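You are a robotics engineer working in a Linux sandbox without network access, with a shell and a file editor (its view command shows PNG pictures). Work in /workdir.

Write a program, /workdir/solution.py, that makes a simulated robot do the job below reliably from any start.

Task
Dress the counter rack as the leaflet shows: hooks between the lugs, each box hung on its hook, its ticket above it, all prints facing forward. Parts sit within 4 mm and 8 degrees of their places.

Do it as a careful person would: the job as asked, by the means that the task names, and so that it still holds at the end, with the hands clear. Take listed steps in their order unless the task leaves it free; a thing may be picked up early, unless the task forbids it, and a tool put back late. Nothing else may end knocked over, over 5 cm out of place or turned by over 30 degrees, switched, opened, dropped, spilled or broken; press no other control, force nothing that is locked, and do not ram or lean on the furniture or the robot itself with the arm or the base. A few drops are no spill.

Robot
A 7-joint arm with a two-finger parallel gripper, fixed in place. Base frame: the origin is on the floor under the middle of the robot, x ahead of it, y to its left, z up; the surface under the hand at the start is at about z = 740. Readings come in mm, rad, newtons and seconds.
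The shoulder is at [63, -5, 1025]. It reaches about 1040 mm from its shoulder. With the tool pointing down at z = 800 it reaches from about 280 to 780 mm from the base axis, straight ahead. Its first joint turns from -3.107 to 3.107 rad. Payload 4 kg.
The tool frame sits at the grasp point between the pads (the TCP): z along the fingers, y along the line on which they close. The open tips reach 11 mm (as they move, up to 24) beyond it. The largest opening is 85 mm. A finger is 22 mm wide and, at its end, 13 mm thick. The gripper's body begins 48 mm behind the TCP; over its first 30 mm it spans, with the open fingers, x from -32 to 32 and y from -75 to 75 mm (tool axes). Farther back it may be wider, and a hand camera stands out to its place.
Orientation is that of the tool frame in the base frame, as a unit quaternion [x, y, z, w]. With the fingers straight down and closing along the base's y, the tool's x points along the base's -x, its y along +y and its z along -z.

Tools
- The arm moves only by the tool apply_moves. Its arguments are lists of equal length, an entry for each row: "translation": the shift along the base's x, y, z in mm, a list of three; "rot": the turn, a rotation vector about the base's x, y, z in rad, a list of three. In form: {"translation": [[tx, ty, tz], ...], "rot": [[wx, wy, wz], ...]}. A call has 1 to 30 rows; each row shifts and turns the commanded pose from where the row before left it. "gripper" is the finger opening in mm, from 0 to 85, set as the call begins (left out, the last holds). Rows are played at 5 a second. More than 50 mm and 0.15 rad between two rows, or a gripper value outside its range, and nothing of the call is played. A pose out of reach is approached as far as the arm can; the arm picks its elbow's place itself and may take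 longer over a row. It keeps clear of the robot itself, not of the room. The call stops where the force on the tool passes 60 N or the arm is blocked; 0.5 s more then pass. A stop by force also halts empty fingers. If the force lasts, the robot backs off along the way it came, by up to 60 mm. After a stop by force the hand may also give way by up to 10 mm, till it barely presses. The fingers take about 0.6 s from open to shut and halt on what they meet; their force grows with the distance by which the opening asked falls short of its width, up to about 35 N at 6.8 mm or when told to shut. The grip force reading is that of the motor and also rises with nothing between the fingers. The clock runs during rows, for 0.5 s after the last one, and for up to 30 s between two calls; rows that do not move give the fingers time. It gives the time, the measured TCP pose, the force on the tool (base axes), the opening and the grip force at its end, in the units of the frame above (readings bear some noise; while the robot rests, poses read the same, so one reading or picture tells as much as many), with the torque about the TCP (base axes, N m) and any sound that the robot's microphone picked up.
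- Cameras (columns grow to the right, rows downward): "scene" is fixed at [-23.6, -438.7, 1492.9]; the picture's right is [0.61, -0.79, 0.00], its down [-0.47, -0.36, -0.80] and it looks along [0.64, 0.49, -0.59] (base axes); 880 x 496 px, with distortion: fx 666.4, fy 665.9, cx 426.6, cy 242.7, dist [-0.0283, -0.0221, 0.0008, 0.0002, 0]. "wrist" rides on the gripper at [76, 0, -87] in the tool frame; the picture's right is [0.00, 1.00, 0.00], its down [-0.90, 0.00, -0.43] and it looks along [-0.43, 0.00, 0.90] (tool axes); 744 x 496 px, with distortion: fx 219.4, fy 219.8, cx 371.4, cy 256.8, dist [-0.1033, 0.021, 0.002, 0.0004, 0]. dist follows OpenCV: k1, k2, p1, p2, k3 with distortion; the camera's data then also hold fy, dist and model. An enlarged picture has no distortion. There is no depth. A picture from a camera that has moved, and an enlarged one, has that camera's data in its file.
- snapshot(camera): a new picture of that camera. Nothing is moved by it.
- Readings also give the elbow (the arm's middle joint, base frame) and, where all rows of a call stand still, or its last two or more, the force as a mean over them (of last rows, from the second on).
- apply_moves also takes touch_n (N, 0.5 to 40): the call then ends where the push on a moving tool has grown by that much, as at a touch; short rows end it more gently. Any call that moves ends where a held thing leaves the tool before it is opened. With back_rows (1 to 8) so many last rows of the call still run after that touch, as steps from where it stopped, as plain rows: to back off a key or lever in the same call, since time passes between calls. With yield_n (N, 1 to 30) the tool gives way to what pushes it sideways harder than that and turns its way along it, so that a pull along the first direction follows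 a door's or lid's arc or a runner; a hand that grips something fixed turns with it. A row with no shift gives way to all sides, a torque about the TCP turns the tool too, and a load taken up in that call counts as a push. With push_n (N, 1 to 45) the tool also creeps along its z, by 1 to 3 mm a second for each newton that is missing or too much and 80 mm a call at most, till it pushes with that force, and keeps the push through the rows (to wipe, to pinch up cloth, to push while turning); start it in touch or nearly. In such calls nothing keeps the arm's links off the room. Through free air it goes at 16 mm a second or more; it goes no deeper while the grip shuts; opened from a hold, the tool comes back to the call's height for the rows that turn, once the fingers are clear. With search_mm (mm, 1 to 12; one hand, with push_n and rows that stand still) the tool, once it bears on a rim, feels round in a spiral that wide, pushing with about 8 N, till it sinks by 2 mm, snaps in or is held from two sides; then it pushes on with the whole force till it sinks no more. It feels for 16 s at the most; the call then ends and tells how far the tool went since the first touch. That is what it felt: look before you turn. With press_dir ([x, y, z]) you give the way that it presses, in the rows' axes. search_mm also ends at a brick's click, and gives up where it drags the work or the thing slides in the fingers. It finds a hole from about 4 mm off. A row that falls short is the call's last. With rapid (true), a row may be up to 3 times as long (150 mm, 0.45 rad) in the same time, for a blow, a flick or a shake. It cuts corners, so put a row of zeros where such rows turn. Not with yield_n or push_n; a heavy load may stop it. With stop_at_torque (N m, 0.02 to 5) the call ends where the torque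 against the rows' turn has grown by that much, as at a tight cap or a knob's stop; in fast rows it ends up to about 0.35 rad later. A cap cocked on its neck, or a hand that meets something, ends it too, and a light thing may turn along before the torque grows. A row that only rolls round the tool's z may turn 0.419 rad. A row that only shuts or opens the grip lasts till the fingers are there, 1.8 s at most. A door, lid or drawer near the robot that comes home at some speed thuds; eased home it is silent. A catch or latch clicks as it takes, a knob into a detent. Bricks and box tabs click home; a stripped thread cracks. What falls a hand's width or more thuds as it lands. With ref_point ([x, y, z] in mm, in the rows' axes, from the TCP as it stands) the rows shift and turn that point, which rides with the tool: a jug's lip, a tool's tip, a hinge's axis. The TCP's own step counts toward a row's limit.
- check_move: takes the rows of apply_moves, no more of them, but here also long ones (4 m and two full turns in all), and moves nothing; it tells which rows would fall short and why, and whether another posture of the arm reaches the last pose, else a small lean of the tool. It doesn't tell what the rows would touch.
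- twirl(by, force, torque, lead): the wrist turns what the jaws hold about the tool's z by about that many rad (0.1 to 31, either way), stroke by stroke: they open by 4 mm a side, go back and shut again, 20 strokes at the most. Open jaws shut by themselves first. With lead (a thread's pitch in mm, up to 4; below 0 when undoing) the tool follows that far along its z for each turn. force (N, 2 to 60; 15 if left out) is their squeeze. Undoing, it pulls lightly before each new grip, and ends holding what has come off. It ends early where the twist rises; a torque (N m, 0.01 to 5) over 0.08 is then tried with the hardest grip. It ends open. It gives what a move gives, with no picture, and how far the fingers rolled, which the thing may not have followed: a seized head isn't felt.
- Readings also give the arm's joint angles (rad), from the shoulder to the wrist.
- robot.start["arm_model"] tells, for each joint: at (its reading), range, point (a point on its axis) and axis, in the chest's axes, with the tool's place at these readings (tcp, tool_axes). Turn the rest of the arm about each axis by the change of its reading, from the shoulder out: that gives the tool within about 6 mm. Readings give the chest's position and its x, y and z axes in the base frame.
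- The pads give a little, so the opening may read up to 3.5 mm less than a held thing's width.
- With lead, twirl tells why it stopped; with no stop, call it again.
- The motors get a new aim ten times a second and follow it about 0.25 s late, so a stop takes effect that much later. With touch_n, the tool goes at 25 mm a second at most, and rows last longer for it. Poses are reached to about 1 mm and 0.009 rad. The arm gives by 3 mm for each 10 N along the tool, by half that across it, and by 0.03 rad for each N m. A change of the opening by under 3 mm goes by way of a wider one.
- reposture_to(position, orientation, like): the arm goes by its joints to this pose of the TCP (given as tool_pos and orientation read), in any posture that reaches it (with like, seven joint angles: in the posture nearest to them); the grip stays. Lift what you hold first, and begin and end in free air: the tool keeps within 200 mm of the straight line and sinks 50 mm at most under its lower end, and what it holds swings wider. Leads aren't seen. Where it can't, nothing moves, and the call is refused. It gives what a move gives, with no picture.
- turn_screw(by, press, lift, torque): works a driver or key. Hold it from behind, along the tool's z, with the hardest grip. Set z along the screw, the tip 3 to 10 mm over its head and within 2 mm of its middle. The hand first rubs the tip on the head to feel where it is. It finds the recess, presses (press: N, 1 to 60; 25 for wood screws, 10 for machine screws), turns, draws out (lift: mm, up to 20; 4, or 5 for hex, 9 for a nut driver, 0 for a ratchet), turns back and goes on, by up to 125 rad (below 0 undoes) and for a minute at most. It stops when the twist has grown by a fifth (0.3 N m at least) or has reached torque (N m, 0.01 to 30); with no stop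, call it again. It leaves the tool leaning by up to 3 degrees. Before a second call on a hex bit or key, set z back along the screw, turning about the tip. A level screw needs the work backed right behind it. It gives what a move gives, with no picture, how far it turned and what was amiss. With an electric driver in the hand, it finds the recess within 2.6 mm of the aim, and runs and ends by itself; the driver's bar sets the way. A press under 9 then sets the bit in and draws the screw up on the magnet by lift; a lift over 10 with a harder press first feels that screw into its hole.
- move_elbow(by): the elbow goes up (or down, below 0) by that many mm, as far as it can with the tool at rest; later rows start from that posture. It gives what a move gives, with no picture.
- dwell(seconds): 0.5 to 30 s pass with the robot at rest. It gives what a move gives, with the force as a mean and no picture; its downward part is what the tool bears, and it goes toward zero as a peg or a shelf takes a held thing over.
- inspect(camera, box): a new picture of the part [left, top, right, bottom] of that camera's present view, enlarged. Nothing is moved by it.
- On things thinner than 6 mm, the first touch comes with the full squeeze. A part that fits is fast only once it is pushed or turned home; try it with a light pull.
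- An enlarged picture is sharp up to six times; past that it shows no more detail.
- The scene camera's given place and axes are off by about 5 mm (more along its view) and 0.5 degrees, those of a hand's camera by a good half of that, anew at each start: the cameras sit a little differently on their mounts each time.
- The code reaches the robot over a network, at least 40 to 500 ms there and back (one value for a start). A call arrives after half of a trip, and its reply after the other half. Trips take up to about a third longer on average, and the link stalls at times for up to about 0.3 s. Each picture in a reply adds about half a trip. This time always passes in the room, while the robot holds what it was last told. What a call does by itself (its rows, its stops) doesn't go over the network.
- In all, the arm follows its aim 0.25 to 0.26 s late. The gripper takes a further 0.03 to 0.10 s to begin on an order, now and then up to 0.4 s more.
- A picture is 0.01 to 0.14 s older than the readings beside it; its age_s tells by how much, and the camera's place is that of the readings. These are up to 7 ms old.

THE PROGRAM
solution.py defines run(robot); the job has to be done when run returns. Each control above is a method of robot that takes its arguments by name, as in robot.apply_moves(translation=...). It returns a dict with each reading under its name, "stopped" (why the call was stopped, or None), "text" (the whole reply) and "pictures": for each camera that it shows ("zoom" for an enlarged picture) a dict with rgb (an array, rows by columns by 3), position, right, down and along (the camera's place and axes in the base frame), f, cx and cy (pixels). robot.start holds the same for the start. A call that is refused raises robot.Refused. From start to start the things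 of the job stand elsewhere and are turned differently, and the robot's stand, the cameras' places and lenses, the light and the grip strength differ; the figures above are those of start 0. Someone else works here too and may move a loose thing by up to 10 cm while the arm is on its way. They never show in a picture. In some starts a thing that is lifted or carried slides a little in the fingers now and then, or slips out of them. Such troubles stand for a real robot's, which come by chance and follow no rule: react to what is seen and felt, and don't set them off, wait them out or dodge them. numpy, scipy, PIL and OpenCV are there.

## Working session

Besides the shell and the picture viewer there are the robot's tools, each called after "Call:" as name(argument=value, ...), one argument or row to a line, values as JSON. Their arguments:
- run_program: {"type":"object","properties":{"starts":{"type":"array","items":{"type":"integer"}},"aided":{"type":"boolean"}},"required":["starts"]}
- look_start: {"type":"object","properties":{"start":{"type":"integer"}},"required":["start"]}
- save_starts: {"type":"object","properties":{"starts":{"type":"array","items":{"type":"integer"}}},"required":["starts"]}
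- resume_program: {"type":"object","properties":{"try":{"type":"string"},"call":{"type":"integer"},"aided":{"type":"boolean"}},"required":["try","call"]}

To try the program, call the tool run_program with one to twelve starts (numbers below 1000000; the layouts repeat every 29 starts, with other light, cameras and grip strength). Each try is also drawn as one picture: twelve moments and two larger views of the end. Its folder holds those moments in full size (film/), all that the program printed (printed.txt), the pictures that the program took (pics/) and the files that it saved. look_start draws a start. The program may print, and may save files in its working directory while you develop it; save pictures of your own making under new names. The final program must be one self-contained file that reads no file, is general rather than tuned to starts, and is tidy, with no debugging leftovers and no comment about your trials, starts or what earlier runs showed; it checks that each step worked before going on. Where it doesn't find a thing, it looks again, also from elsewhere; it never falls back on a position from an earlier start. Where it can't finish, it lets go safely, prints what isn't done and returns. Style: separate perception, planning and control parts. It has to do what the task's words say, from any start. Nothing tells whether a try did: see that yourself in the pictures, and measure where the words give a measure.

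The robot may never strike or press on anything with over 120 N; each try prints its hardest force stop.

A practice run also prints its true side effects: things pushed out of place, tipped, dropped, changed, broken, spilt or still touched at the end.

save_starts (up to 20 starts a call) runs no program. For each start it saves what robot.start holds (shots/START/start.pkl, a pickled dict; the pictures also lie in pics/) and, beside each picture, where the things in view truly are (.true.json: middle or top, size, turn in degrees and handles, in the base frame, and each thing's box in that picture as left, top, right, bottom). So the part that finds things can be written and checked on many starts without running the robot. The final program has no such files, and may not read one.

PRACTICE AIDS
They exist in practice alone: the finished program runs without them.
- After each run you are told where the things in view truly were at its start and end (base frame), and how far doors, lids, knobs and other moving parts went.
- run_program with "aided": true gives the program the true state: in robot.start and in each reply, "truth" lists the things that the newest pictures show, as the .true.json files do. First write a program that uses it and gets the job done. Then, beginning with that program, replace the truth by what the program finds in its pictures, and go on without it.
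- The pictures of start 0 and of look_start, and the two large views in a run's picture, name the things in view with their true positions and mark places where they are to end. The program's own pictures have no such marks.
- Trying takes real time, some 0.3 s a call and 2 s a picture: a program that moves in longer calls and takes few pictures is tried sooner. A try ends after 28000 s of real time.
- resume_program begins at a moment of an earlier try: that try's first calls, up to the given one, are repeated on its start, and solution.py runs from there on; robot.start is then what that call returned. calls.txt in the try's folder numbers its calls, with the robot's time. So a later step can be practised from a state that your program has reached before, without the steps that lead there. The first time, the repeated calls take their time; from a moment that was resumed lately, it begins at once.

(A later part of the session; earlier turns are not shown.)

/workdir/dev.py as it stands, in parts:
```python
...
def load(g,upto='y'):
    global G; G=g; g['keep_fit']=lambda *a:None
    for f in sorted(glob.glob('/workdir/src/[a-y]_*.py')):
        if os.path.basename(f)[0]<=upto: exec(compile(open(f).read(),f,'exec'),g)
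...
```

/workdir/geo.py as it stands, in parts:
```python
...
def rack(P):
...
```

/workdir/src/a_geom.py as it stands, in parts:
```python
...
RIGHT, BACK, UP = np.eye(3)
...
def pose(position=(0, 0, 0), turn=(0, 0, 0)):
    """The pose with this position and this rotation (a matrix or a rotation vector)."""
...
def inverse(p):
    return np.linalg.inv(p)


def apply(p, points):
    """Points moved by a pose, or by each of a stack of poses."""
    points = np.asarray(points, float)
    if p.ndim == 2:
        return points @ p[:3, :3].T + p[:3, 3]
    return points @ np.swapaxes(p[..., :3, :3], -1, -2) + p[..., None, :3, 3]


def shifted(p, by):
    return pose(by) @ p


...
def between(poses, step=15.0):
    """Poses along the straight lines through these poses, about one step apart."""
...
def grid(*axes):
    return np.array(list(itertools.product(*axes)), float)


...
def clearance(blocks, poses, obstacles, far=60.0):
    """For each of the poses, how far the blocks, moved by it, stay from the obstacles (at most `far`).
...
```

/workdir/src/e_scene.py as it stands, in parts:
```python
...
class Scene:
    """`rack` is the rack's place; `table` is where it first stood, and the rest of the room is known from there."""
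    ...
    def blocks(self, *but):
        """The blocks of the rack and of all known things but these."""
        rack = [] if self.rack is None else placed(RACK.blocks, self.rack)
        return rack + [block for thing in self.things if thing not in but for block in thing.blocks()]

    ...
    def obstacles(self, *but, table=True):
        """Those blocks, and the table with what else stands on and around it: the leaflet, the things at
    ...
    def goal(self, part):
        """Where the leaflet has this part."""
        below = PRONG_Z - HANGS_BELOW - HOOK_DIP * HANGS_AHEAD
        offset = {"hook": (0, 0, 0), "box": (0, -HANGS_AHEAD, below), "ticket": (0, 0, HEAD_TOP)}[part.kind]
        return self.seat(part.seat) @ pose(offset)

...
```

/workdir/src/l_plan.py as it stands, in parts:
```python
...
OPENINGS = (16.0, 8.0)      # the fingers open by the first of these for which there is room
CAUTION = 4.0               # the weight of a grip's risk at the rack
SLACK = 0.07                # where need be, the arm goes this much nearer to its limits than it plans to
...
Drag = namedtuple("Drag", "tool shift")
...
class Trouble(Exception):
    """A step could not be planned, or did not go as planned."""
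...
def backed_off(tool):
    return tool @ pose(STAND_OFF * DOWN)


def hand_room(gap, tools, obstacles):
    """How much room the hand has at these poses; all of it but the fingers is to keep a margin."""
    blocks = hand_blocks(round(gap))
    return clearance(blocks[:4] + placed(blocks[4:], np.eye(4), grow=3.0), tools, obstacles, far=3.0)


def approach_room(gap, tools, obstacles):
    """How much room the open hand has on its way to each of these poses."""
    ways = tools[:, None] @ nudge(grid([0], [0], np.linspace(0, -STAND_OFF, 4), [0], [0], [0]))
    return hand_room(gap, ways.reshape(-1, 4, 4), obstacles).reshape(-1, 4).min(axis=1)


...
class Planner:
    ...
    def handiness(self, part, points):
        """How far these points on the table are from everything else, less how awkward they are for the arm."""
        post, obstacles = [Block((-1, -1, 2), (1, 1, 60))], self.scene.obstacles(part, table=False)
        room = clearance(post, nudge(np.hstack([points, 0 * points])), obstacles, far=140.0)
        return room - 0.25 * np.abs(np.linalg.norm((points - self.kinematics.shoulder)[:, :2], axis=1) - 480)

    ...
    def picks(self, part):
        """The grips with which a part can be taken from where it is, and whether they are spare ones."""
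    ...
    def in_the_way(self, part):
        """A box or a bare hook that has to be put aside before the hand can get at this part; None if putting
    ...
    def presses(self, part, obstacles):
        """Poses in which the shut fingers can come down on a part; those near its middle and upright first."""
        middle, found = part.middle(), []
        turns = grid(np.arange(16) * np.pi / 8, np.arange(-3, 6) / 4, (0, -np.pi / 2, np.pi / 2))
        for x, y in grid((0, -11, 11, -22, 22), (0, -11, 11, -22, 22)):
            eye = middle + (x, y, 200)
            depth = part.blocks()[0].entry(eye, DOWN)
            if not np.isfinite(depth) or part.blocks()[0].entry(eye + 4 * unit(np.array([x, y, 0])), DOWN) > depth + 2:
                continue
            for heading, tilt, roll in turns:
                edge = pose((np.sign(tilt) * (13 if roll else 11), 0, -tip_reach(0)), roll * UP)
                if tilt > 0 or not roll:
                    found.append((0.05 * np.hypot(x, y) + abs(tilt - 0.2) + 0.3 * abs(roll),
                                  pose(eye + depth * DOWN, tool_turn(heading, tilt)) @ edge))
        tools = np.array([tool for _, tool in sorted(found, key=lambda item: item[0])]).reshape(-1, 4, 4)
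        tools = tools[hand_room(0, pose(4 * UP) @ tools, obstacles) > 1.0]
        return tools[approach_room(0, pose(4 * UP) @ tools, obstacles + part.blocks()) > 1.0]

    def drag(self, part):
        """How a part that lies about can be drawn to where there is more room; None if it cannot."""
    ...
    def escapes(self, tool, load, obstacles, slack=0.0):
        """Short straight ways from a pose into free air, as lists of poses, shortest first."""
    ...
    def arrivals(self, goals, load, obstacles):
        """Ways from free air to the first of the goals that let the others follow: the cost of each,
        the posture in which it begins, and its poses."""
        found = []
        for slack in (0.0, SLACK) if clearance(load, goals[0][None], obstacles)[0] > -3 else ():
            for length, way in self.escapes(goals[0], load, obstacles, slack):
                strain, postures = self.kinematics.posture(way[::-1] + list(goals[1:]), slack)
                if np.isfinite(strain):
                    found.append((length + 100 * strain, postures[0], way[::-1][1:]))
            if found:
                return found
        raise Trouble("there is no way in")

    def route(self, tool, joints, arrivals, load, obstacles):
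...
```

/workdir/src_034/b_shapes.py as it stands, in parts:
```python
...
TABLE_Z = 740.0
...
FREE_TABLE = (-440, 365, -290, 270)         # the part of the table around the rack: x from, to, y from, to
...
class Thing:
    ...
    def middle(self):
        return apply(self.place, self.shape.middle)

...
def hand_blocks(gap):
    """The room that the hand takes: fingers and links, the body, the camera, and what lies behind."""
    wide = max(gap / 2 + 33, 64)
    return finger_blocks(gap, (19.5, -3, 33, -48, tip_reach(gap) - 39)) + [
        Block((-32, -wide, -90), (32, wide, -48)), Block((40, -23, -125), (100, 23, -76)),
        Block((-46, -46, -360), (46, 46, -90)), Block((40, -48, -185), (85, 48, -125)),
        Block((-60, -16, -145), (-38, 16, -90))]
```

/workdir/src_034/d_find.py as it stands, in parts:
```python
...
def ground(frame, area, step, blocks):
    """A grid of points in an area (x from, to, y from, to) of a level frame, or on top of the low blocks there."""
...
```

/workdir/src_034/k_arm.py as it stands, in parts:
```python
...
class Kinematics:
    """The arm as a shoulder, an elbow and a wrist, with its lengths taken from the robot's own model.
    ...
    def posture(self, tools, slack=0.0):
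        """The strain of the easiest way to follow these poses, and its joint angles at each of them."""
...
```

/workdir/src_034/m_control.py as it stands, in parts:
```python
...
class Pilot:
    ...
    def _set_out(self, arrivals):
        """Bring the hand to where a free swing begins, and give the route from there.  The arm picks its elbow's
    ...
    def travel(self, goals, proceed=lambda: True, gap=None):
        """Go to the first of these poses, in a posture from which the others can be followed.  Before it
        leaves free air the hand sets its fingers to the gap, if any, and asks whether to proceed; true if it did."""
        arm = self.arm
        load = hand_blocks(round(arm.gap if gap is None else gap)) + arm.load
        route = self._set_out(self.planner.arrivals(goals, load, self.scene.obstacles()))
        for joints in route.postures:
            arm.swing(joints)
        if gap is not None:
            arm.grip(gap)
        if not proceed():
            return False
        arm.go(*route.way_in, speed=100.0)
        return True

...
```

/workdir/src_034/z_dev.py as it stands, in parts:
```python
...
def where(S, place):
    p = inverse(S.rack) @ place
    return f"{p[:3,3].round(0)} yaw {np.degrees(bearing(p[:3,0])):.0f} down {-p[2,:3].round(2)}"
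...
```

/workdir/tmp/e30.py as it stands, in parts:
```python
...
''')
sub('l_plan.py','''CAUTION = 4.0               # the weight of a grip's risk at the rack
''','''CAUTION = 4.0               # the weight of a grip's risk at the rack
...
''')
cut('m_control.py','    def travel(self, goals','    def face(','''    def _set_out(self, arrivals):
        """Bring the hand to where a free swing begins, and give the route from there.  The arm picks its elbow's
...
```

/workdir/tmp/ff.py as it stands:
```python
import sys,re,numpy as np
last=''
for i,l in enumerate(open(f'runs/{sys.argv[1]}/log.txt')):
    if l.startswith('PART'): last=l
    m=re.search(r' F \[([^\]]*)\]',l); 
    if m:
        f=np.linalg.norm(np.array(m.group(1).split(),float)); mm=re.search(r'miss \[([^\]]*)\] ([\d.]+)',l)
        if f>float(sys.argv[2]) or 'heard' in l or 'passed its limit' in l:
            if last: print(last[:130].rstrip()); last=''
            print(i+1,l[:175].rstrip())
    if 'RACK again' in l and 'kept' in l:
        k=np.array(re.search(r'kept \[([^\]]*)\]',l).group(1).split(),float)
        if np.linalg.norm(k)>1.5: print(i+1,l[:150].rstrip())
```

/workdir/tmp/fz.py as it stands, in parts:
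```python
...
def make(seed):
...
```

```bash
cd /workdir; pkill -f tmp.fz; cat > tmp/fz2.py <<'E'
from tmp.fz import *
import collections
def why(P,S,part):
    scene=S; foot=np.array([*part.middle()[:2], TABLE_Z]); C=collections.Counter()
    obstacles, (left, right, front, back) = scene.obstacles(part), FREE_TABLE
    tools, lifted = P.presses(part, obstacles), shifted(part.place, 4 * UP)
    shifts = np.array([length * pose(turn=angle * UP)[:3, 0] for length, angle in grid((40, 80, 120, 170), np.arange(24) * np.pi / 12)])
    x, y, _ = apply(inverse(scene.table), foot + shifts).T
    gains = P.handiness(part, foot + shifts) - P.handiness(part, foot[None]) - 0.1 * np.hypot(*shifts.T[:2])
    gains[(x < left) | (x > right) | (y < front + 70) | (y > back)] = -np.inf
    R=S.rack[:3,:3].T
    st=np.array([P.kinematics.posture([backed_off(t),t])[0] for t in tools])
    print('   presses',len(tools),'reach',(st<2).sum(),np.isfinite(st).sum(),'gains>5',(gains>5).sum(),'z',[(R@t[:3,2]).round(1).tolist() for t in tools[::max(1,len(tools)//6)]])
    for shift in shifts[np.argsort(-gains)][:np.sum(gains > 5)] if len(tools) else ():
        room = clearance(part.shape.blocks, between([lifted, shifted(lifted, shift)], 8.0), obstacles)
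        if room.min() < min(room[0], 3.0) - 0.5: C['part blocked']+=1; continue
        ways = between([pose(2 * UP), pose(2 * UP + shift)])[:, None] @ tools
        free = hand_room(0, ways.reshape(-1, 4, 4), obstacles).reshape(len(ways), -1).min(axis=0) > 1.0
        ok=tools[free & (approach_room(0, pose(4 * UP) @ ways[-1], obstacles) > 1.0)]
        if not len(ok): C['hand blocked']+=1
        for tool in ok[:10]:
            ends = [backed_off(tool), tool, shifted(tool, shift), backed_off(shifted(tool, shift))]
            if not P.kinematics.posture(ends)[0] < 2: C['posture']+=1
            elif not all(P.escapes(shifted(end, 6 * UP), hand_blocks(0), scene.obstacles()) for end in ends[::3]): C['escape']+=1
            else: C['ok']+=1; break
    print('   ',dict(C),flush=True)
for seed in eval(sys.argv[1]):
    lay,S,P,part=make(seed); t0=time.time()
    print(seed,lay,part.name,where(S,part.place),'dist',np.linalg.norm(part.middle()[:2]).round(),'shoulder',apply(inverse(S.rack),P.kinematics.shoulder).round())
    print('  ',[(t.name,apply(inverse(S.rack),t.middle())[:2].round().tolist()) for t in S.boxes+S.holders])
    why(P,S,part)
    S.things=[t for t in S.things if t is part or t.kind!='box']
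    why(P,S,part)
E
OMP_NUM_THREADS=1 python3 -m tmp.fz2 "[12,22]" > tmp/a.log & OMP_NUM_THREADS=1 python3 -m tmp.fz2 "[28,39,37]"; wait; cat tmp/a.log
```

```text
28 16 right hook [136.  80.   7.] yaw 102 down [-0.  1. -0.] dist 769.0 shoulder [ 146. -630.  285.]
   [('red box', [150.0, -255.0]), ('green box', [-103.0, -224.0]), ('blue box', [66.0, -207.0]), ('hook holder', [-231.0, -206.0]), ('ticket holder', [268.0, 47.0])]
   presses 26 reach 6 6 gains>5 30 z [[-0.2, -0.0, -1.0], [0.0, 0.0, -1.0], [0.2, -0.1, -1.0], [-0.1, -0.2, -1.0], [0.1, -0.2, -1.0], [0.4, -0.2, -0.9], [0.7, 0.0, -0.7]]
    {'posture': 244, 'part blocked': 4}
   presses 26 reach 6 6 gains>5 30 z [[-0.2, -0.0, -1.0], [0.0, 0.0, -1.0], [0.2, -0.1, -1.0], [-0.1, -0.2, -1.0], [0.1, -0.2, -1.0], [0.4, -0.2, -0.9], [0.7, 0.0, -0.7]]
    {'posture': 244, 'part blocked': 4}
39 28 blue ticket [105.  21.  10.] yaw -58 down [-0. -1. -0.] dist 716.0 shoulder [-161. -599.  285.]
   [('red box', [-90.0, -36.0]), ('green box', [0.0, -36.0]), ('blue box', [90.0, -36.0]), ('hook holder', [-126.0, -178.0]), ('ticket holder', [258.0, -70.0])]
   presses 0 reach 0 0 gains>5 55 z []
    {}
   presses 0 reach 0 0 gains>5 55 z []
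    {}
37 4 red ticket [-10.  69.   1.] yaw 24 down [-0.  1. -0.] dist 791.0 shoulder [ 238. -640.  285.]
   [('red box', [-90.0, -37.0]), ('green box', [0.0, -37.0]), ('blue box', [90.0, -36.0]), ('hook holder', [-258.0, -146.0]), ('ticket holder', [268.0, 51.0])]
   presses 395 reach 16 16 gains>5 23 z [[-0.2, -0.0, -1.0], [0.0, 0.0, -1.0], [0.0, 0.0, -1.0], [0.2, -0.2, -1.0], [-0.2, -0.1, -1.0], [0.1, -0.2, -1.0], [-0.6, -0.3, -0.7]]
    {'posture': 230}
   presses 395 reach 16 16 gains>5 23 z [[-0.2, -0.0, -1.0], [0.0, 0.0, -1.0], [0.0, 0.0, -1.0], [0.2, -0.2, -1.0], [-0.2, -0.1, -1.0], [0.1, -0.2, -1.0], [-0.6, -0.3, -0.7]]
    {'posture': 230}
12 14 right hook [-97.  21.  22.] yaw 36 down [ 1.  -0.1  0. ] dist 729.0 shoulder [  97. -630.  285.]
   [('red box', [178.0, -213.0]), ('green box', [-47.0, -179.0]), ('blue box', [205.0, -109.0]), ('hook holder', [-270.0, -103.0]), ('ticket holder', [233.0, -16.0])]
   presses 2 reach 0 0 gains>5 45 z [[-0.9, -0.4, -0.3], [-0.9, -0.4, -0.3]]
    {'part blocked': 40, 'hand blocked': 5}
   presses 6 reach 4 4 gains>5 45 z [[-0.9, -0.4, -0.3], [-0.0, 0.9, -0.3], [-0.0, 0.9, -0.3], [-0.4, 0.9, -0.3], [-0.4, 0.9, -0.3], [-0.9, -0.4, -0.3]]
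    {'part blocked': 40, 'hand blocked': 5}
22 19 red box [-54.  56.  35.] yaw 17 down [ 1. -0. -0.] dist 685.0 shoulder [ -61. -599.  285.]
   [('red box', [-96.0, 43.0]), ('green box', [0.0, -36.0]), ('blue box', [90.0, -36.0]), ('hook holder', [-243.0, -179.0]), ('ticket holder', [255.0, -129.0])]
   presses 29 reach 0 0 gains>5 46 z [[-0.8, -0.3, -0.5], [-0.6, -0.3, -0.7], [-0.9, -0.4, -0.3], [-0.9, -0.4, -0.3], [-0.8, -0.3, -0.5], [-0.6, -0.3, -0.7], [-0.9, -0.4, -0.3], [-0.9, -0.4, -0.3]]
    {'part blocked': 31, 'hand blocked': 8, 'posture': 35}
   presses 29 reach 0 0 gains>5 46 z [[-0.8, -0.3, -0.5], [-0.6, -0.3, -0.7], [-0.9, -0.4, -0.3], [-0.9, -0.4, -0.3], [-0.8, -0.3, -0.5], [-0.6, -0.3, -0.7], [-0.9, -0.4, -0.3], [-0.9, -0.4, -0.3]]
    {'part blocked': 24, 'hand blocked': 15, 'posture': 35}
```

```bash
cd /workdir; cat > tmp/e1.py <<'E'
from tmp.ed import *
sub('l_plan.py','''            if found:
                return found
        raise Trouble("there is no way in")
''','''            if found:
                break
        return found
''')
sub('l_plan.py','''                ends = [backed_off(tool), tool, shifted(tool, shift), backed_off(shifted(tool, shift))]
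                if self.kinematics.posture(ends)[0] < 2 and all(
                        self.escapes(shifted(end, 6 * UP), hand_blocks(0), scene.obstacles()) for end in ends[::3]):
                    return Drag(tool, shift)
''','''                first, last = shifted(tool, 6 * UP), shifted(tool, 6 * UP + shift)
                way, around = [backed_off(first), first, last, backed_off(last)], scene.obstacles()
                if (self.kinematics.posture(way)[0] < 2 and self.arrivals(way, hand_blocks(0), around)
                        and self.escapes(way[-1], hand_blocks(0), around)):
                    return Drag(tool, shift)
''')
sub('m_control.py','''        route = self._set_out(self.planner.arrivals(goals, load, self.scene.obstacles()))
''','''        arrivals = self.planner.arrivals(goals, load, self.scene.obstacles())
        if not arrivals:
            raise Trouble("there is no way in")
        route = self._set_out(arrivals)
''')
sub('l_plan.py','np.arange(-3, 6) / 4, (0,','PRESS_TILTS, (0,')
sub('l_plan.py','''CAUTION = 4.0 ''','''PRESS_TILTS = np.arange(-3, 6) / 4
CAUTION = 4.0 ''')
E
python3 -m tmp.e1; python3 build.py; cat dev.py | head -20; cat > tmp/fz3.py <<'E'
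from tmp.fz import *
import tmp.g2 as G
def make3(seed):
    r=np.random.default_rng(seed); lay=int(r.choice(sorted(LAY)))
    K=Kinematics(pickle.load(open('shots/0/start.pkl','rb')))
    S=Scene(); S.rack=S.table=LAY[lay][0]
    for t in S.things: t.place=LAY[lay][1][t.name]
    k=2*(seed%2)
    order=[S.parts[3*k+i] for k in range(3) for i in r.permutation(3)]
    n=3*k+r.integers(3); part=order[n]
    for p in order[:n]: p.place=S.goal(p); p.done=True
    for _ in range(200):
        x,y=(part.seat-1)*90+r.normal()*30,r.uniform(0,90)
        spot=ground(S.rack,(x,x,y,y),1.0,S.blocks(part))[0,0]
        place=pose(spot,r.uniform(-3.14,3.14)*UP) @ part.fallen[r.integers(min(3,len(part.fallen)))]
        if clearance(part.shape.blocks,shifted(place,.5*UP)[None],S.blocks(part))[0]>0: break
    part.place=place
    return lay,S,Planner(K,S),part
def quick(P,part):
    if P.picks(part)[0]: return 'PICK'
    if P.drag(part): return 'DRAG'
    return 'ASIDE' if P.in_the_way(part) else 'NONE'
if __name__=='__main__':
  g=Planner.presses.__globals__
  for seed in range(int(sys.argv[1]),int(sys.argv[2])):
    lay,S,P,part=make3(seed); t0=time.time()
    g['PRESS_TILTS']=np.arange(-3,6)/4; a=quick(P,part); b=''
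    if a=='NONE': g['PRESS_TILTS']=np.arange(-6,12)/8; b=quick(P,part)
    print(seed,lay,part.name,where(S,part.place),np.linalg.norm(part.middle()[:2]).round(),a,b,f'{time.time()-t0:.0f}s',flush=True)
E
(OMP_NUM_THREADS=1 OPENBLAS_NUM_THREADS=1 nice -n 5 python3 -m tmp.fz3 0 60 > tmp/fz3.log 2>&1 &) ; sleep 30; cat tmp/fz3.log
```

```text
2206 lines
import glob,pickle,json,os,sys,time,re
import numpy as np, cv2
from mont import mont
np.set_printoptions(suppress=True,precision=2,linewidth=200)
G={}
def load(g,upto='y'):
    global G; G=g; g['keep_fit']=lambda *a:None
    for f in sorted(glob.glob('/workdir/src/[a-y]_*.py')):
        if os.path.basename(f)[0]<=upto: exec(compile(open(f).read(),f,'exec'),g)
def draw(view,shape,place,img=None,col=(255,0,255),text=None):
    if img is None: img=view.rgb[:,:,::-1].copy()
    P=G['apply'](place,shape.edges_seen(G['apply'](G['inverse'](place),view.eye))[0])
    for u in view.project(P[view.sees(P)]):
        cv2.circle(img,(int(u[0]*16),int(u[1]*16)),18,col,-1,cv2.LINE_AA,4)
    if text: cv2.putText(img,text,(5,28),0,.9,(0,255,255),2)
    return img
def views_of(run):
    out={}
    with open(f'/workdir/runs/{run}/views.pkl','rb') as f:
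        while True:
0 20 right hook [61. 86. 14.] yaw 74 down [-1.  -0.1  0. ] 746.0 PICK  5s
1 10 green ticket [ -2. -10.  10.] yaw 136 down [-0. -1. -0.] 678.0 ASIDE  13s
```

Call:
run_program(
  starts=[51,52,54,55],
)

```text
start 51: the program ran to its end; ended at 1515 s after 586 calls; force stops 0; side effects: none; picture: runs/036_start51/film.png
truly, at the start (base frame, mm): display hook middle [567.0, 470.0, 787.0], turned -65.0 degrees; crayon box middle [545.0, 59.0, 797.0], turned -75.0 degrees; hook ticket middle [724.0, -127.0, 770.0], turned -102.0 degrees; display hook middle [589.0, 421.0, 787.0], turned -65.0 degrees; chalk box middle [460.0, 122.0, 793.0], turned 177.0 degrees; hook ticket middle [757.0, -134.0, 770.0], turned -102.0 degrees; display hook middle [612.0, 372.0, 787.0], turned -65.0 degrees; paper clip box middle [545.0, -6.0, 784.0], turned -16.0 degrees; hook ticket middle [687.0, -119.0, 770.0], turned -102.0 degrees; number two tile middle [480.0, 627.0, 776.0], turned -90.0 degrees
truly, at the end (base frame, mm): display hook middle [659.0, 236.0, 915.0], turned -90.0 degrees; crayon box middle [654.0, 236.0, 849.0], turned -91.0 degrees; hook ticket middle [688.0, 236.0, 954.0], turned -90.0 degrees; display hook middle [659.0, 146.0, 915.0], turned -90.0 degrees; chalk box middle [652.0, 146.0, 852.0], turned -90.0 degrees; hook ticket middle [688.0, 146.0, 954.0], turned -90.0 degrees; display hook middle [659.0, 56.0, 915.0], turned -90.0 degrees; paper clip box middle [653.0, 56.0, 862.0], turned -91.0 degrees; hook ticket middle [688.0, 55.0, 954.0], turned -90.0 degrees; counter rack middle [668.0, 145.0, 835.0], turned -90.0 degrees
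Looking again: a part slipped from the fingers
The rack is dressed.

start 52: the program ran to its end; ended at 4154 s after 1267 calls; force stops 0; side effects: none; picture: runs/036_start52/film.png
truly, at the start (base frame, mm): display hook middle [498.0, 341.0, 787.0], turned -80.0 degrees; crayon box middle [468.0, -100.0, 797.0], turned -60.0 degrees; hook ticket middle [625.0, -171.0, 770.0], turned -99.0 degrees; display hook middle [507.0, 288.0, 787.0], turned -80.0 degrees; chalk box middle [497.0, 90.0, 793.0], turned -10.0 degrees; hook ticket middle [659.0, -176.0, 770.0], turned -99.0 degrees; display hook middle [516.0, 235.0, 787.0], turned -80.0 degrees; paper clip box middle [472.0, 23.0, 784.0], turned -121.0 degrees; hook ticket middle [588.0, -165.0, 770.0], turned -99.0 degrees; ticket holder middle [624.0, -171.0, 749.0], turned -99.0 degrees; pen carton middle [465.0, -395.0, 748.0], turned -6.0 degrees; counter rack middle [669.0, 95.0, 835.0], turned -90.0 degrees
truly, at the end (base frame, mm): display hook middle [659.0, 186.0, 915.0], turned -90.0 degrees; crayon box middle [653.0, 186.0, 849.0], turned -90.0 degrees; hook ticket middle [689.0, 186.0, 954.0], turned -89.0 degrees; display hook middle [659.0, 96.0, 915.0], turned -90.0 degrees; chalk box middle [653.0, 96.0, 853.0], turned -90.0 degrees; hook ticket middle [689.0, 95.0, 954.0], turned -91.0 degrees; display hook middle [659.0, 5.0, 915.0], turned -90.0 degrees; paper clip box middle [653.0, 6.0, 862.0], turned -89.0 degrees; hook ticket middle [673.0, -196.0, 785.0], turned -71.0 degrees; counter rack middle [668.0, 95.0, 835.0], turned -90.0 degrees; hook holder middle [524.0, 291.0, 768.0], turned -80.0 degrees
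Looking again: a part slipped from the fingers
Looking again: a part slipped from the fingers
Looking again: something is in the way of the blue ticket
Looking again: out of sight or out of reach: blue ticket
Looking again: out of sight or out of reach: blue ticket
Looking again: the blue ticket is not as it was seen before
Looking again: out of sight or out of reach: blue ticket
Looking again: out of sight or out of reach: blue ticket
Not done: blue ticket

start 54: the program ran to its end; ended at 772 s after 400 calls; force stops 0; side effects: none; picture: runs/036_start54/film.png
truly, at the start (base frame, mm): display hook middle [461.0, 100.0, 787.0], turned -87.0 degrees; crayon box middle [490.0, -298.0, 797.0], turned 74.0 degrees; hook ticket middle [622.0, -342.0, 770.0], turned -100.0 degrees; display hook middle [463.0, 46.0, 787.0], turned -87.0 degrees; chalk box middle [515.0, -113.0, 793.0], turned 158.0 degrees; hook ticket middle [655.0, -348.0, 770.0], turned -100.0 degrees; display hook middle [466.0, -8.0, 787.0], turned -87.0 degrees; paper clip box middle [540.0, -203.0, 784.0], turned -120.0 degrees; hook ticket middle [584.0, -335.0, 770.0], turned -100.0 degrees; hook holder middle [483.0, 47.0, 768.0], turned -87.0 degrees; counter rack middle [669.0, -105.0, 835.0], turned -90.0 degrees
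truly, at the end (base frame, mm): display hook middle [659.0, -16.0, 915.0], turned -90.0 degrees; crayon box middle [655.0, -16.0, 849.0], turned -90.0 degrees; hook ticket middle [688.0, -16.0, 954.0], turned -90.0 degrees; display hook middle [659.0, -106.0, 915.0], turned -90.0 degrees; chalk box middle [655.0, -106.0, 853.0], turned -90.0 degrees; hook ticket middle [688.0, -105.0, 954.0], turned -90.0 degrees; display hook middle [659.0, -196.0, 915.0], turned -90.0 degrees; paper clip box middle [654.0, -196.0, 862.0], turned -90.0 degrees; hook ticket middle [689.0, -196.0, 954.0], turned -90.0 degrees; hook holder middle [482.0, 47.0, 768.0], turned -87.0 degrees; counter rack middle [669.0, -105.0, 835.0], turned -90.0 degrees; ticket holder middle [621.0, -343.0, 749.0], turned -101.0 degrees
The rack is dressed.

start 55: the program ran to its end; ended at 956 s after 396 calls; force stops 0; side effects: none; picture: runs/036_start55/film.png
truly, at the start (base frame, mm): display hook middle [191.0, 464.0, 787.0], turned -49.0 degrees; crayon box middle [475.0, 55.0, 797.0], turned -39.0 degrees; hook ticket middle [665.0, 89.0, 770.0], turned -70.0 degrees; display hook middle [227.0, 423.0, 787.0], turned -49.0 degrees; chalk box middle [369.0, 178.0, 793.0], turned 105.0 degrees; hook ticket middle [697.0, 100.0, 770.0], turned -70.0 degrees; display hook middle [262.0, 382.0, 787.0], turned -49.0 degrees; paper clip box middle [526.0, 107.0, 784.0], turned -46.0 degrees; hook ticket middle [630.0, 75.0, 770.0], turned -70.0 degrees; counter rack middle [512.0, 292.0, 835.0], turned -45.0 degrees; hook holder middle [241.0, 436.0, 768.0], turned -49.0 degrees
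truly, at the end (base frame, mm): display hook middle [569.0, 221.0, 915.0], turned -45.0 degrees; crayon box middle [439.0, 346.0, 849.0], turned -45.0 degrees; hook ticket middle [462.0, 370.0, 954.0], turned -45.0 degrees; display hook middle [505.0, 285.0, 915.0], turned -45.0 degrees; chalk box middle [502.0, 282.0, 853.0], turned -45.0 degrees; hook ticket middle [526.0, 307.0, 954.0], turned -45.0 degrees; display hook middle [442.0, 349.0, 915.0], turned -45.0 degrees; paper clip box middle [566.0, 218.0, 862.0], turned -45.0 degrees; hook ticket middle [590.0, 242.0, 954.0], turned -45.0 degrees; counter rack middle [512.0, 292.0, 835.0], turned -45.0 degrees
The rack is dressed.
```

```bash
cd /workdir; pkill -f tmp.fz; for s in 51 52; do echo == $s; grep -n "^PART\|^TROUBLE\|^NO GRIP\|^END\|LOST\|REFUSED" runs/036_start$s/log.txt | cut -c1-170; python3 tmp/ff.py 036_start$s 7 | cut -c1-170 | head; done; awk '{print $1,$2,$3,$4,$(NF-3),$(NF-2),$(NF-1),$NF}' tmp/fz3.log | grep NONE; wc -l tmp/fz3.log
```

```text
== 51
59:PART right hook [-239.  -51.   56.] yaw 25 down [-0.01 -0.01 -1.  ] y-11- tip [ -2.7   0.  -13.7] 
101:PART middle hook [-288.  -74.   56.] yaw 25 down [-0.   -0.01 -1.  ] y-11- tip [ -2.7   0.  -13.7] 
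141:PART left hook [-337.  -97.   56.] yaw 25 down [ 0.   -0.01 -1.  ] y-23- tip [ -4.6   0.  -11.1] 
182:PART green box [  23. -229.   80.] yaw -94 down [ 0.  0. -1.] x+23+ tip [  0.    3.8 -31.2] 
234:PART green box [ -0. -39. 139.] yaw -0 down [ 0.    0.01 -1.  ] x+23+ tip [  0.    3.8 -31.2] 
256:      LOST t=524.8 at [ -1.  -87.8 141.4] miss [0. 0. 0.] 0.000 F [-0.3  0.9  0.2] gap 0.0  stopped in row 5: the held thing left the tool; the commanded pose is now 
257:TROUBLE a part slipped from the fingers
324:PART green box [  -0. -190.   11.] yaw -1 down [-0. -1.  0.] x-56- tip [ -0.   -3.3 -24.2] REST [-160. -200.   80.] yaw 135 down [-0. -0. -1.]
355:PART green box [-159. -199.   78.] yaw 135 down [-0. -0. -1.] x+23+ tip [  0.    3.8 -31.2] 
409:PART green box [ -1. -39. 139.] yaw -1 down [ 0.    0.01 -1.  ] x+23+ tip [  0.    3.8 -31.2] 
460:PART red box [  88. -145.   88.] yaw 17 down [-0. -0. -1.] x+11+ tip [  0.    1.2 -27.9] 
497:PART blue box [ 152. -146.   62.] yaw 75 down [-0.  0. -1.] x+23+ tip [  0.    3.8 -31.2] 
531:PART blue ticket [265.  -3.  19.] yaw -12 down [-0.01 -0.04 -1.  ] x+23+ tip [0.  4.2 9.8] 
570:PART red ticket [273.  33.  19.] yaw -11 down [-0.    0.05 -1.  ] x+23+ tip [0.  4.2 9.8] 
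608:PART green ticket [280.  65.  19.] yaw -11 down [ 0.01  0.01 -1.  ] x+23+ tip [0.  4.2 9.8] 
701:END 1514.8 real 1854 [('green box', 5)]
PART green box [ -0. -39. 139.] yaw -0 down [ 0.    0.01 -1.  ] x+23+ tip [  0.    3.8 -31.2]
256       LOST t=524.8 at [ -1.  -87.8 141.4] miss [0. 0. 0.] 0.000 F [-0.3  0.9  0.2] gap 0.0  stopped in row 5: the held thing left the tool; the commanded pose is now 
== 52
56:PART right hook [-145. -144.   56.] yaw 10 down [-0.   -0.01 -1.  ] y+0+ tip [  0.   0. -14.] 
98:PART middle hook [-199. -152.   56.] yaw 10 down [ 0.01 -0.01 -1.  ] y+0+ tip [  0.   0. -14.] 
138:PART left hook [-252. -161.   56.] yaw 9 down [ 0.   -0.01 -1.  ] y-11- tip [ -2.7   0.  -13.7] 
180:PART red box [ 195. -224.   88.] yaw 30 down [-0. -0. -1.] x+23+ tip [  0.    3.8 -31.2] 
216:PART blue box [  72. -219.   62.] yaw -31 down [-0.  0. -1.] y+0+ tip [  0.   0. -33.] REST [ 120. -200.   62.] yaw 90 down [-0. -0. -1.]
242:PART blue box [ 120. -200.   62.] yaw 90 down [-0. -0. -1.] x+23+ tip [  0.    3.8 -31.2] 
280:PART green box [   5. -194.   80.] yaw 79 down [-0.  0. -1.] x+23+ tip [  0.    3.8 -31.2] 
300:      LOST t=607.5 at [   8.3 -121.2  257.1] miss [0. 0. 0.] 0.000 F [-0.1  0.1  0.2] gap 0.0  the held thing left the tool; the commanded pose is now the measured on
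301:TROUBLE a part slipped from the fingers
347:PART green box [  58. -229.   11.] yaw 27 down [ 0. -1.  0.] x-79- tip [ -0.   -7.8 -23.6] REST [ 140. -200.   80.] yaw 90 down [-0. -0. -1.]
377:PART green box [ 143. -202.   80.] yaw 90 down [-0. -0. -1.] x+23+ tip [  0.    3.8 -31.2] 
414:PART blue ticket [ 259. -103.   19.] yaw -9 down [ 0.01 -0.05 -1.  ] x+23+ tip [0.  4.2 9.8] 
432:      LOST t=923.5 at [ 90.7  -7.3 314.1] miss [0. 0. 0.] 0.000 F [ 0.1  0.2 -0.9] gap 0.0  the held thing left the tool; the commanded pose is now the measured one h
433:TROUBLE a part slipped from the fingers
565:PART blue ticket [295. -17.  19.] yaw 2 down [-0.01  0.01 -1.  ] x+11+ tip [ 0.   7.  15.8] 
575:TROUBLE something is in the way of the blue ticket
784:PART red ticket [266. -66.  19.] yaw -10 down [-0.01  0.03 -1.  ] x+23+ tip [0.  4.2 9.8] 
825:PART green ticket [272. -32.  19.] yaw -10 down [-0.   -0.07 -1.  ] x+23+ tip [0.  4.2 9.8] 
865:TROUBLE out of sight or out of reach: blue ticket
1077:TROUBLE out of sight or out of reach: blue ticket
1181:PART blue ticket [294. -18.  19.] yaw -178 down [ 0.02 -0.01 -1.  ] x+0+ tip [0. 0. 9.] 
1189:TROUBLE the blue ticket is not as it was seen before
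1429:TROUBLE out of sight or out of reach: blue ticket
1677:TROUBLE out of sight or out of reach: blue ticket
1750:END 4153.8 real 4758 [('green box', 3), ('blue box', 2), ('blue ticket', 23)]
PART green box [   5. -194.   80.] yaw 79 down [-0.  0. -1.] x+23+ tip [  0.    3.8 -31.2]
300       LOST t=607.5 at [   8.3 -121.2  257.1] miss [0. 0. 0.] 0.000 F [-0.1  0.1  0.2] gap 0.0  the held thing left the tool; the commanded pose is now the measured on
PART blue ticket [ 259. -103.   19.] yaw -9 down [ 0.01 -0.05 -1.  ] x+23+ tip [0.  4.2 9.8]
432       LOST t=923.5 at [ 90.7  -7.3 314.1] miss [0. 0. 0.] 0.000 F [ 0.1  0.2 -0.9] gap 0.0  the held thing left the tool; the commanded pose is now the measured one h
4 18 left hook 733.0 NONE NONE 45s
5 17 blue ticket 730.0 NONE NONE 422s
7 24 red ticket 774.0 NONE NONE 128s
9 9 green ticket 732.0 NONE NONE 509s
13 21 green ticket 928.0 NONE NONE 1445s
15 24 blue ticket 705.0 NONE NONE 67s
18 21 middle hook 902.0 NONE NONE 38s
20 21 middle hook 938.0 NONE NONE 52s
21 7 green ticket 714.0 NONE DRAG 134s
24 9 middle hook 758.0 NONE ASIDE 43s
25 11 blue ticket 715.0 NONE NONE 114s
27 0 red ticket 723.0 NONE NONE 67s
28 16 middle hook 778.0 NONE NONE 92s
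30 3 right hook 638.0 NONE ASIDE 13s
32 21 middle hook 941.0 NONE NONE 59s
34 1 left hook 772.0 NONE NONE 32s
37 4 green ticket 731.0 NONE NONE 489s
41 16 green ticket 745.0 NONE ASIDE 264s
42 1 middle hook 784.0 NONE NONE 50s
46 11 right hook 767.0 NONE NONE 40s
47 3 green ticket 610.0 NONE NONE 96s
51 9 green ticket 712.0 NONE NONE 93s
53 18 red ticket 730.0 NONE NONE 146s
55 28 red ticket 699.0 NONE NONE 232s
57 tmp/fz3.log
```

View /workdir/runs/036_start52/film.png

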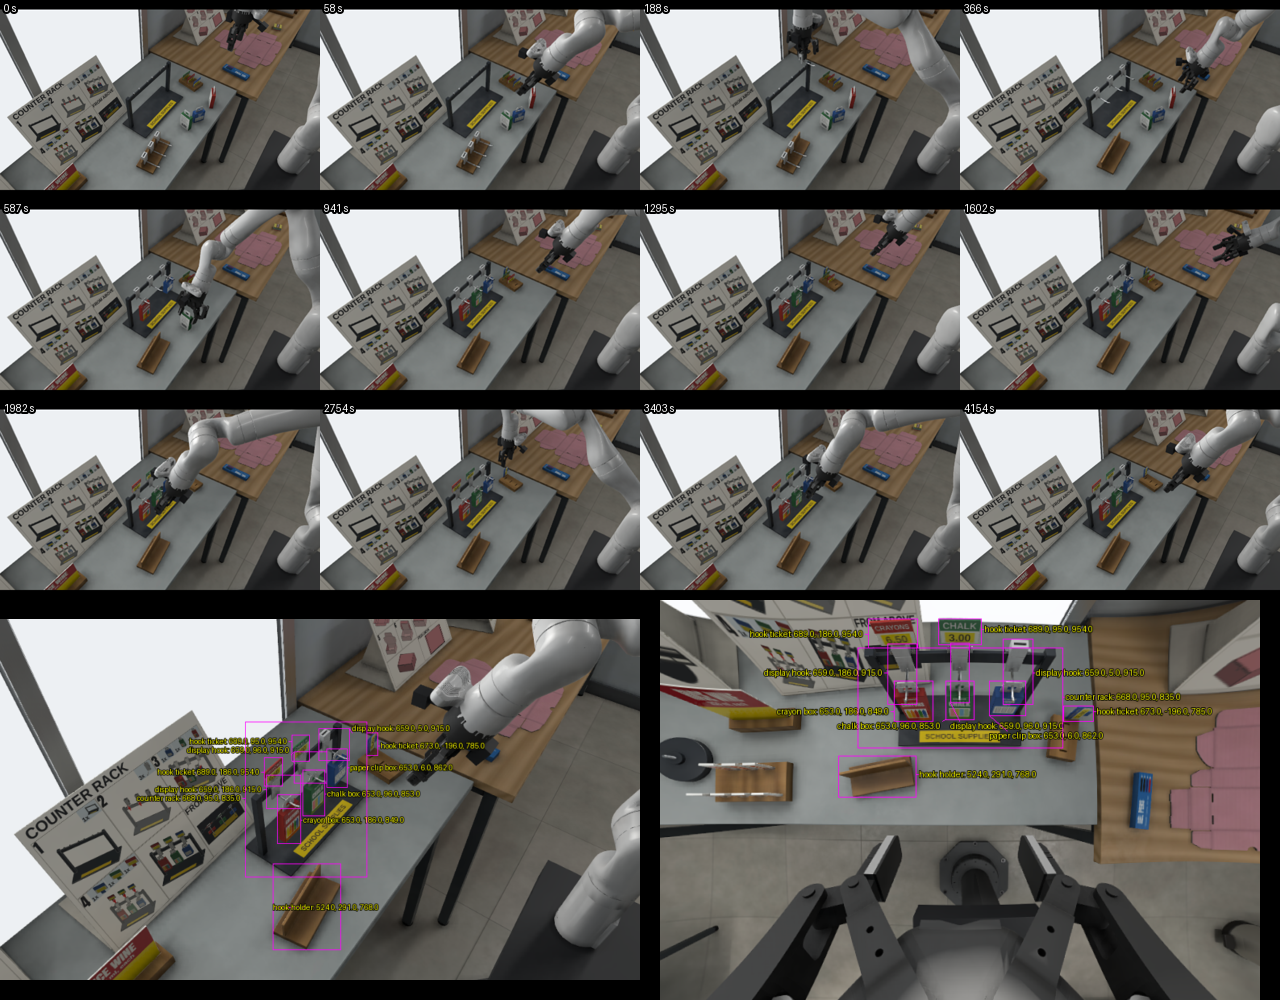

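```bash
cd /workdir; sed -n '414,433p' runs/036_start52/log.txt | cut -c1-150; sed -n '433,576p' runs/036_start52/log.txt | grep -v "move t=\|swing t=\|grip t=\|tint" | cut -c1-210 | tail -62
```

```text
PART blue ticket [ 259. -103.   19.] yaw -9 down [ 0.01 -0.05 -1.  ] x+23+ tip [0.  4.2 9.8] 
      swing t=893.1 at [ 243.1 -172.6  169.9] miss [-0.5  0.  -0.1] 0.007 F [-0.2  0.4  0.4] gap 66.0 [-0.12  0.34  0.34  2.07 -0.67  0.39  0.83] off 
      grip t=895.0 at [ 243.  -172.5  170. ] miss [0. 0. 0.] 0.000 F [0.  0.6 0.4] gap 70.3 70.0 
      move t=896.6 at [ 255.  -137.6  109.9] miss [ 0.3 -0.7 -0.1] 0.004 F [-0.3  0.2  0.1] gap 70.3  
      picture 65 f=1299 real 1331
    fit blue ticket pics [65] score 0.90 sup 1.00 moved [ 0.5 -0.4 -0.3] [0.1 0.1 0.4] 
      move t=900.5 at [ 256.4 -128.1   91.2] miss [ 1.8 -0.1 -0.4] 0.006 F [ 0.1 -0.7 -0.1] gap 70.3  
      move t=903.4 at [ 259.  -110.4   46.2] miss [-2.   0.  -0.4] 0.007 F [ 0.7  0.  -1.3] gap 70.3 {'touch_n': 4.0} 
      picture 66 f=1027 real 1338
    fit blue ticket pics [66] score 0.80 sup 0.99 moved [ 0.7 -0.6 -0.1] [-0.1 -0.7 -0.2] 
      move t=907.3 at [ 259.3 -108.    46.8] miss [ 1.  -0.   0.3] 0.002 F [ 0.1 -0.9 -0.1] gap 70.3 {'touch_n': 4.0} 
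      grip t=909.2 at [ 259.1 -107.9   46.8] miss [0. 0. 0.] 0.000 F [0.  0.  0.3] gap 54.0 0 
      grip t=910.8 at [ 259.2 -107.9   46.8] miss [0. 0. 0.] 0.000 F [ 0.5 -0.2  1.1] gap 54.0 0 
      move t=912.3 at [ 260.3 -107.9   72.3] miss [ 0.  -1.1  1.5] 0.007 F [0.8 0.2 0.1] gap 54.0  
  WEIGHS [0.14, -0.01, -0.29]
      picture 67 f=1134 real 1347
    held blue ticket pics [67] score 0.81 sup 0.93 moved [ 0.1  0.4 -0.6] [ 0.2  0.6 -0.1] 
      move t=920.1 at [ 259.3 -105.7  192.5] miss [2.3 1.  0.7] 0.002 F [ 0.7 -0.2  0. ] gap 54.0  
      LOST t=923.5 at [ 90.7  -7.3 314.1] miss [0. 0. 0.] 0.000 F [ 0.1  0.2 -0.9] gap 0.0  the held thing left the tool; the commanded pose is now th
TROUBLE a part slipped from the fingers
      picture 77 f=1267 real 1521
    fit blue ticket pics [76, 77] score 0.55 sup 0.41 moved [ 4.2  0.8 -1.5] [ 2.8 -1.6 -8.1] 
    fit blue ticket pics [76, 77] score 0.55 sup 0.42 moved [ 0.1  0.  -0.3] [ 0.8  0.4 -0. ] 
    fit blue ticket pics [76, 77] score 0.55 sup 0.43 moved [-0.1  0.4 -0.3] [ 1.6  1.  -0. ] 
    fit blue ticket pics [76, 77] score 0.55 sup 0.43 moved [-0.   0.  -0.1] [-0.  -0.1  0. ] 
    fit blue ticket pics [76, 77] score 0.33 sup 0.41 moved [ 0.1 -0.1 -0.1] [-0.  0. -0.] 
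    fit blue ticket pics [76, 77] score 0.54 sup 0.40 moved [0.4 0.2 0.5] [ 2.2 -1.7  0.3] 
    fit blue ticket pics [76, 77] score 0.54 sup 0.41 moved [ 0.3 -0.4 -0.7] [0.2 0.5 0.1] 
    fit blue ticket pics [76, 77] score 0.54 sup 0.41 moved [ 0.5 -0.4  0.1] [-1.4 -1.6 -0. ] 
    fit blue ticket pics [76, 77] score 0.33 sup 0.40 moved [-0. -0.  0.] [ 0.6  0.8 -0. ] 
    fit blue ticket pics [76, 77] score 0.48 sup 0.26 moved [-0.3  0.1 -0.8] [-0.6  0.4  1.3] 
    fit blue ticket pics [76, 77] score 0.48 sup 0.27 moved [ 0.  -0.  -0.3] [ 0.4 -0.   0.6] 
    fit blue ticket pics [76, 77] score 0.26 sup 0.26 moved [ 0.2 -0.3  0.1] [-0.2 -0.1 -0.1] 
    fit blue ticket pics [76, 77] score 0.45 sup 0.35 moved [-0.1 -2.3 -0.5] [-3.1  0.6 -3. ] 
    fit blue ticket pics [76, 77] score 0.45 sup 0.35 moved [ 0. -0.  0.] [-0. -0. -0.] 
    fit blue ticket pics [76, 77] score 0.25 sup 0.30 moved [-0.1  0.   0.2] [ 0.   0.4 -0. ] 
      picture 78 f=1256 real 1562
      picture 79 f=1269 real 1574
    fit blue ticket pics [78, 79] score 0.44 sup 0.37 moved [-1.   0.6  0.8] [-3.1  0.3  8.1] 
    fit blue ticket pics [78, 79] score 0.45 sup 0.37 moved [ 0.4  1.7 -0.5] [-0.6  1.   3.2] 
    fit blue ticket pics [78, 79] score 0.31 sup 0.35 moved [ 0.  -0.1  0. ] [-0.1 -0.2  0.3] 
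    fit blue ticket pics [78, 79] score 0.51 sup 0.36 moved [0.4 2.8 0.4] [ 5.5 -0.1  1.4] 
    fit blue ticket pics [78, 79] score 0.52 sup 0.38 moved [-0.1  0.2 -0.3] [2.9 0.6 0.9] 
    fit blue ticket pics [78, 79] score 0.52 sup 0.35 moved [-0.  -0.1 -0. ] [ 0.1 -0.2  0.7] 
    fit blue ticket pics [78, 79] score 0.28 sup 0.32 moved [ 0.4  0.2 -0.1] [-0.  -0.1  0.2] 
    fit blue ticket pics [78, 79] score 0.49 sup 0.44 moved [-1.1  0.3 -0.4] [-2.3  1.5 -0.4] 
    fit blue ticket pics [78, 79] score 0.49 sup 0.44 moved [-0.2  0.3 -0. ] [-1.  -0.1 -1. ] 
    fit blue ticket pics [78, 79] score 0.40 sup 0.44 moved [ 0.1  0.2 -0. ] [0.2 0.1 0.8] 
    fit blue ticket pics [78, 79] score 0.44 sup 0.33 moved [ 0.2 -0.   0.3] [ 0.2 -1.2 -2.4] 
    fit blue ticket pics [78, 79] score 0.44 sup 0.32 moved [0.3 0.4 0.3] [-0.2 -0.5 -0.5] 
    fit blue ticket pics [78, 79] score 0.34 sup 0.34 moved [-0.1 -0.1  0. ] [ 0.1  0.2 -0.4] 
      picture 80 f=1256 real 1611
      picture 81 f=1256 real 1623
    fit blue ticket pics [80, 81] score 0.46 sup 0.26 moved [-1.4 -1.7  1.8] [0.5 0.1 1.4] 
    fit blue ticket pics [80, 81] score 0.51 sup 0.40 moved [-0.3  2.4  0. ] [ 6.   1.5 13.5] 
    fit blue ticket pics [80, 81] score 0.51 sup 0.39 moved [-0.2  0.4 -0. ] [0.5 0.8 0.2] 
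    fit blue ticket pics [80, 81] score 0.34 sup 0.39 moved [ 0.2 -0.4 -0.1] [-0.7 -0.6  0.2] 
    fit blue ticket pics [80, 81] score 0.48 sup 0.50 moved [1.  1.2 0.4] [ 0.4  0.1 -0.7] 
    fit blue ticket pics [80, 81] score 0.49 sup 0.50 moved [0.  0.1 0.1] [-0. -0.  0.] 
    fit blue ticket pics [80, 81] score 0.29 sup 0.43 moved [ 0.1  0.2 -0.2] [-0.1 -0.1 -0.4] 
    fit blue ticket pics [80, 81] score 0.48 sup 0.31 moved [-0.8  1.2 -0.2] [-0.4  1.4 -1.6] 
    fit blue ticket pics [80, 81] score 0.49 sup 0.31 moved [ 0.   0.4 -0.3] [ 0.1 -0.3 -0.7] 
    fit blue ticket pics [80, 81] score 0.26 sup 0.30 moved [ 0.  -0.5 -0.3] [-0.1  0.1 -0.4] 
    fit blue ticket pics [80, 81] score 0.47 sup 0.28 moved [-0.2  0.6 -0.1] [ 0.9 -1.1 -0.7] 
    fit blue ticket pics [80, 81] score 0.46 sup 0.27 moved [0.1 0.1 0. ] [-0.2 -0.  -0. ] 
    fit blue ticket pics [80, 81] score 0.27 sup 0.23 moved [-0.1  0.1 -0.1] [ 0.2 -0.1 -0.2] 
      picture 82 f=474 real 1657
      picture 83 f=474 real 1660
      picture 84 f=472 real 1664
      picture 85 f=476 real 1668
      picture 86 f=476 real 1672
      picture 87 f=1256 real 1678
      picture 88 f=1253 real 1686
    fit blue ticket pics [87, 88] score -0.06 sup 0.19 moved [0.2 5.5 1.1] [-1.7 -0.4 -0.4] 
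    fit blue ticket pics [87, 88] score -0.14 sup 0.11 moved [ 0.1 -0.6  0.1] [-0.9  0.1 -0. ] 
  JUDGE blue ticket not there
SEEK blue ticket False [(0.65, '[293. -17.  19.] yaw 2 down [-0.01  0.   -1.  ]'), (0.58, '[290. -17.  19.] yaw -178 down [-0.02  0.   -1.  ]'), (0.47, '[272. -34.  19.] yaw 172 down [ 0.02  0.02 -1.  ]'), (0.3
    fit blue ticket pics [82, 83, 84] score 0.69 sup 0.88 moved [ 1.8 -0.4  0. ] [-0.6  0.1  0.3] 
PART blue ticket [295. -17.  19.] yaw 2 down [-0.01  0.01 -1.  ] x+11+ tip [ 0.   7.  15.8] 
      picture 89 f=1299 real 1710
    fit blue ticket pics [89] score 0.60 sup 0.59 moved [-2.1 -5.5  0.1] [ 1.6 -0.1  0.4] 
TROUBLE something is in the way of the blue ticket
```

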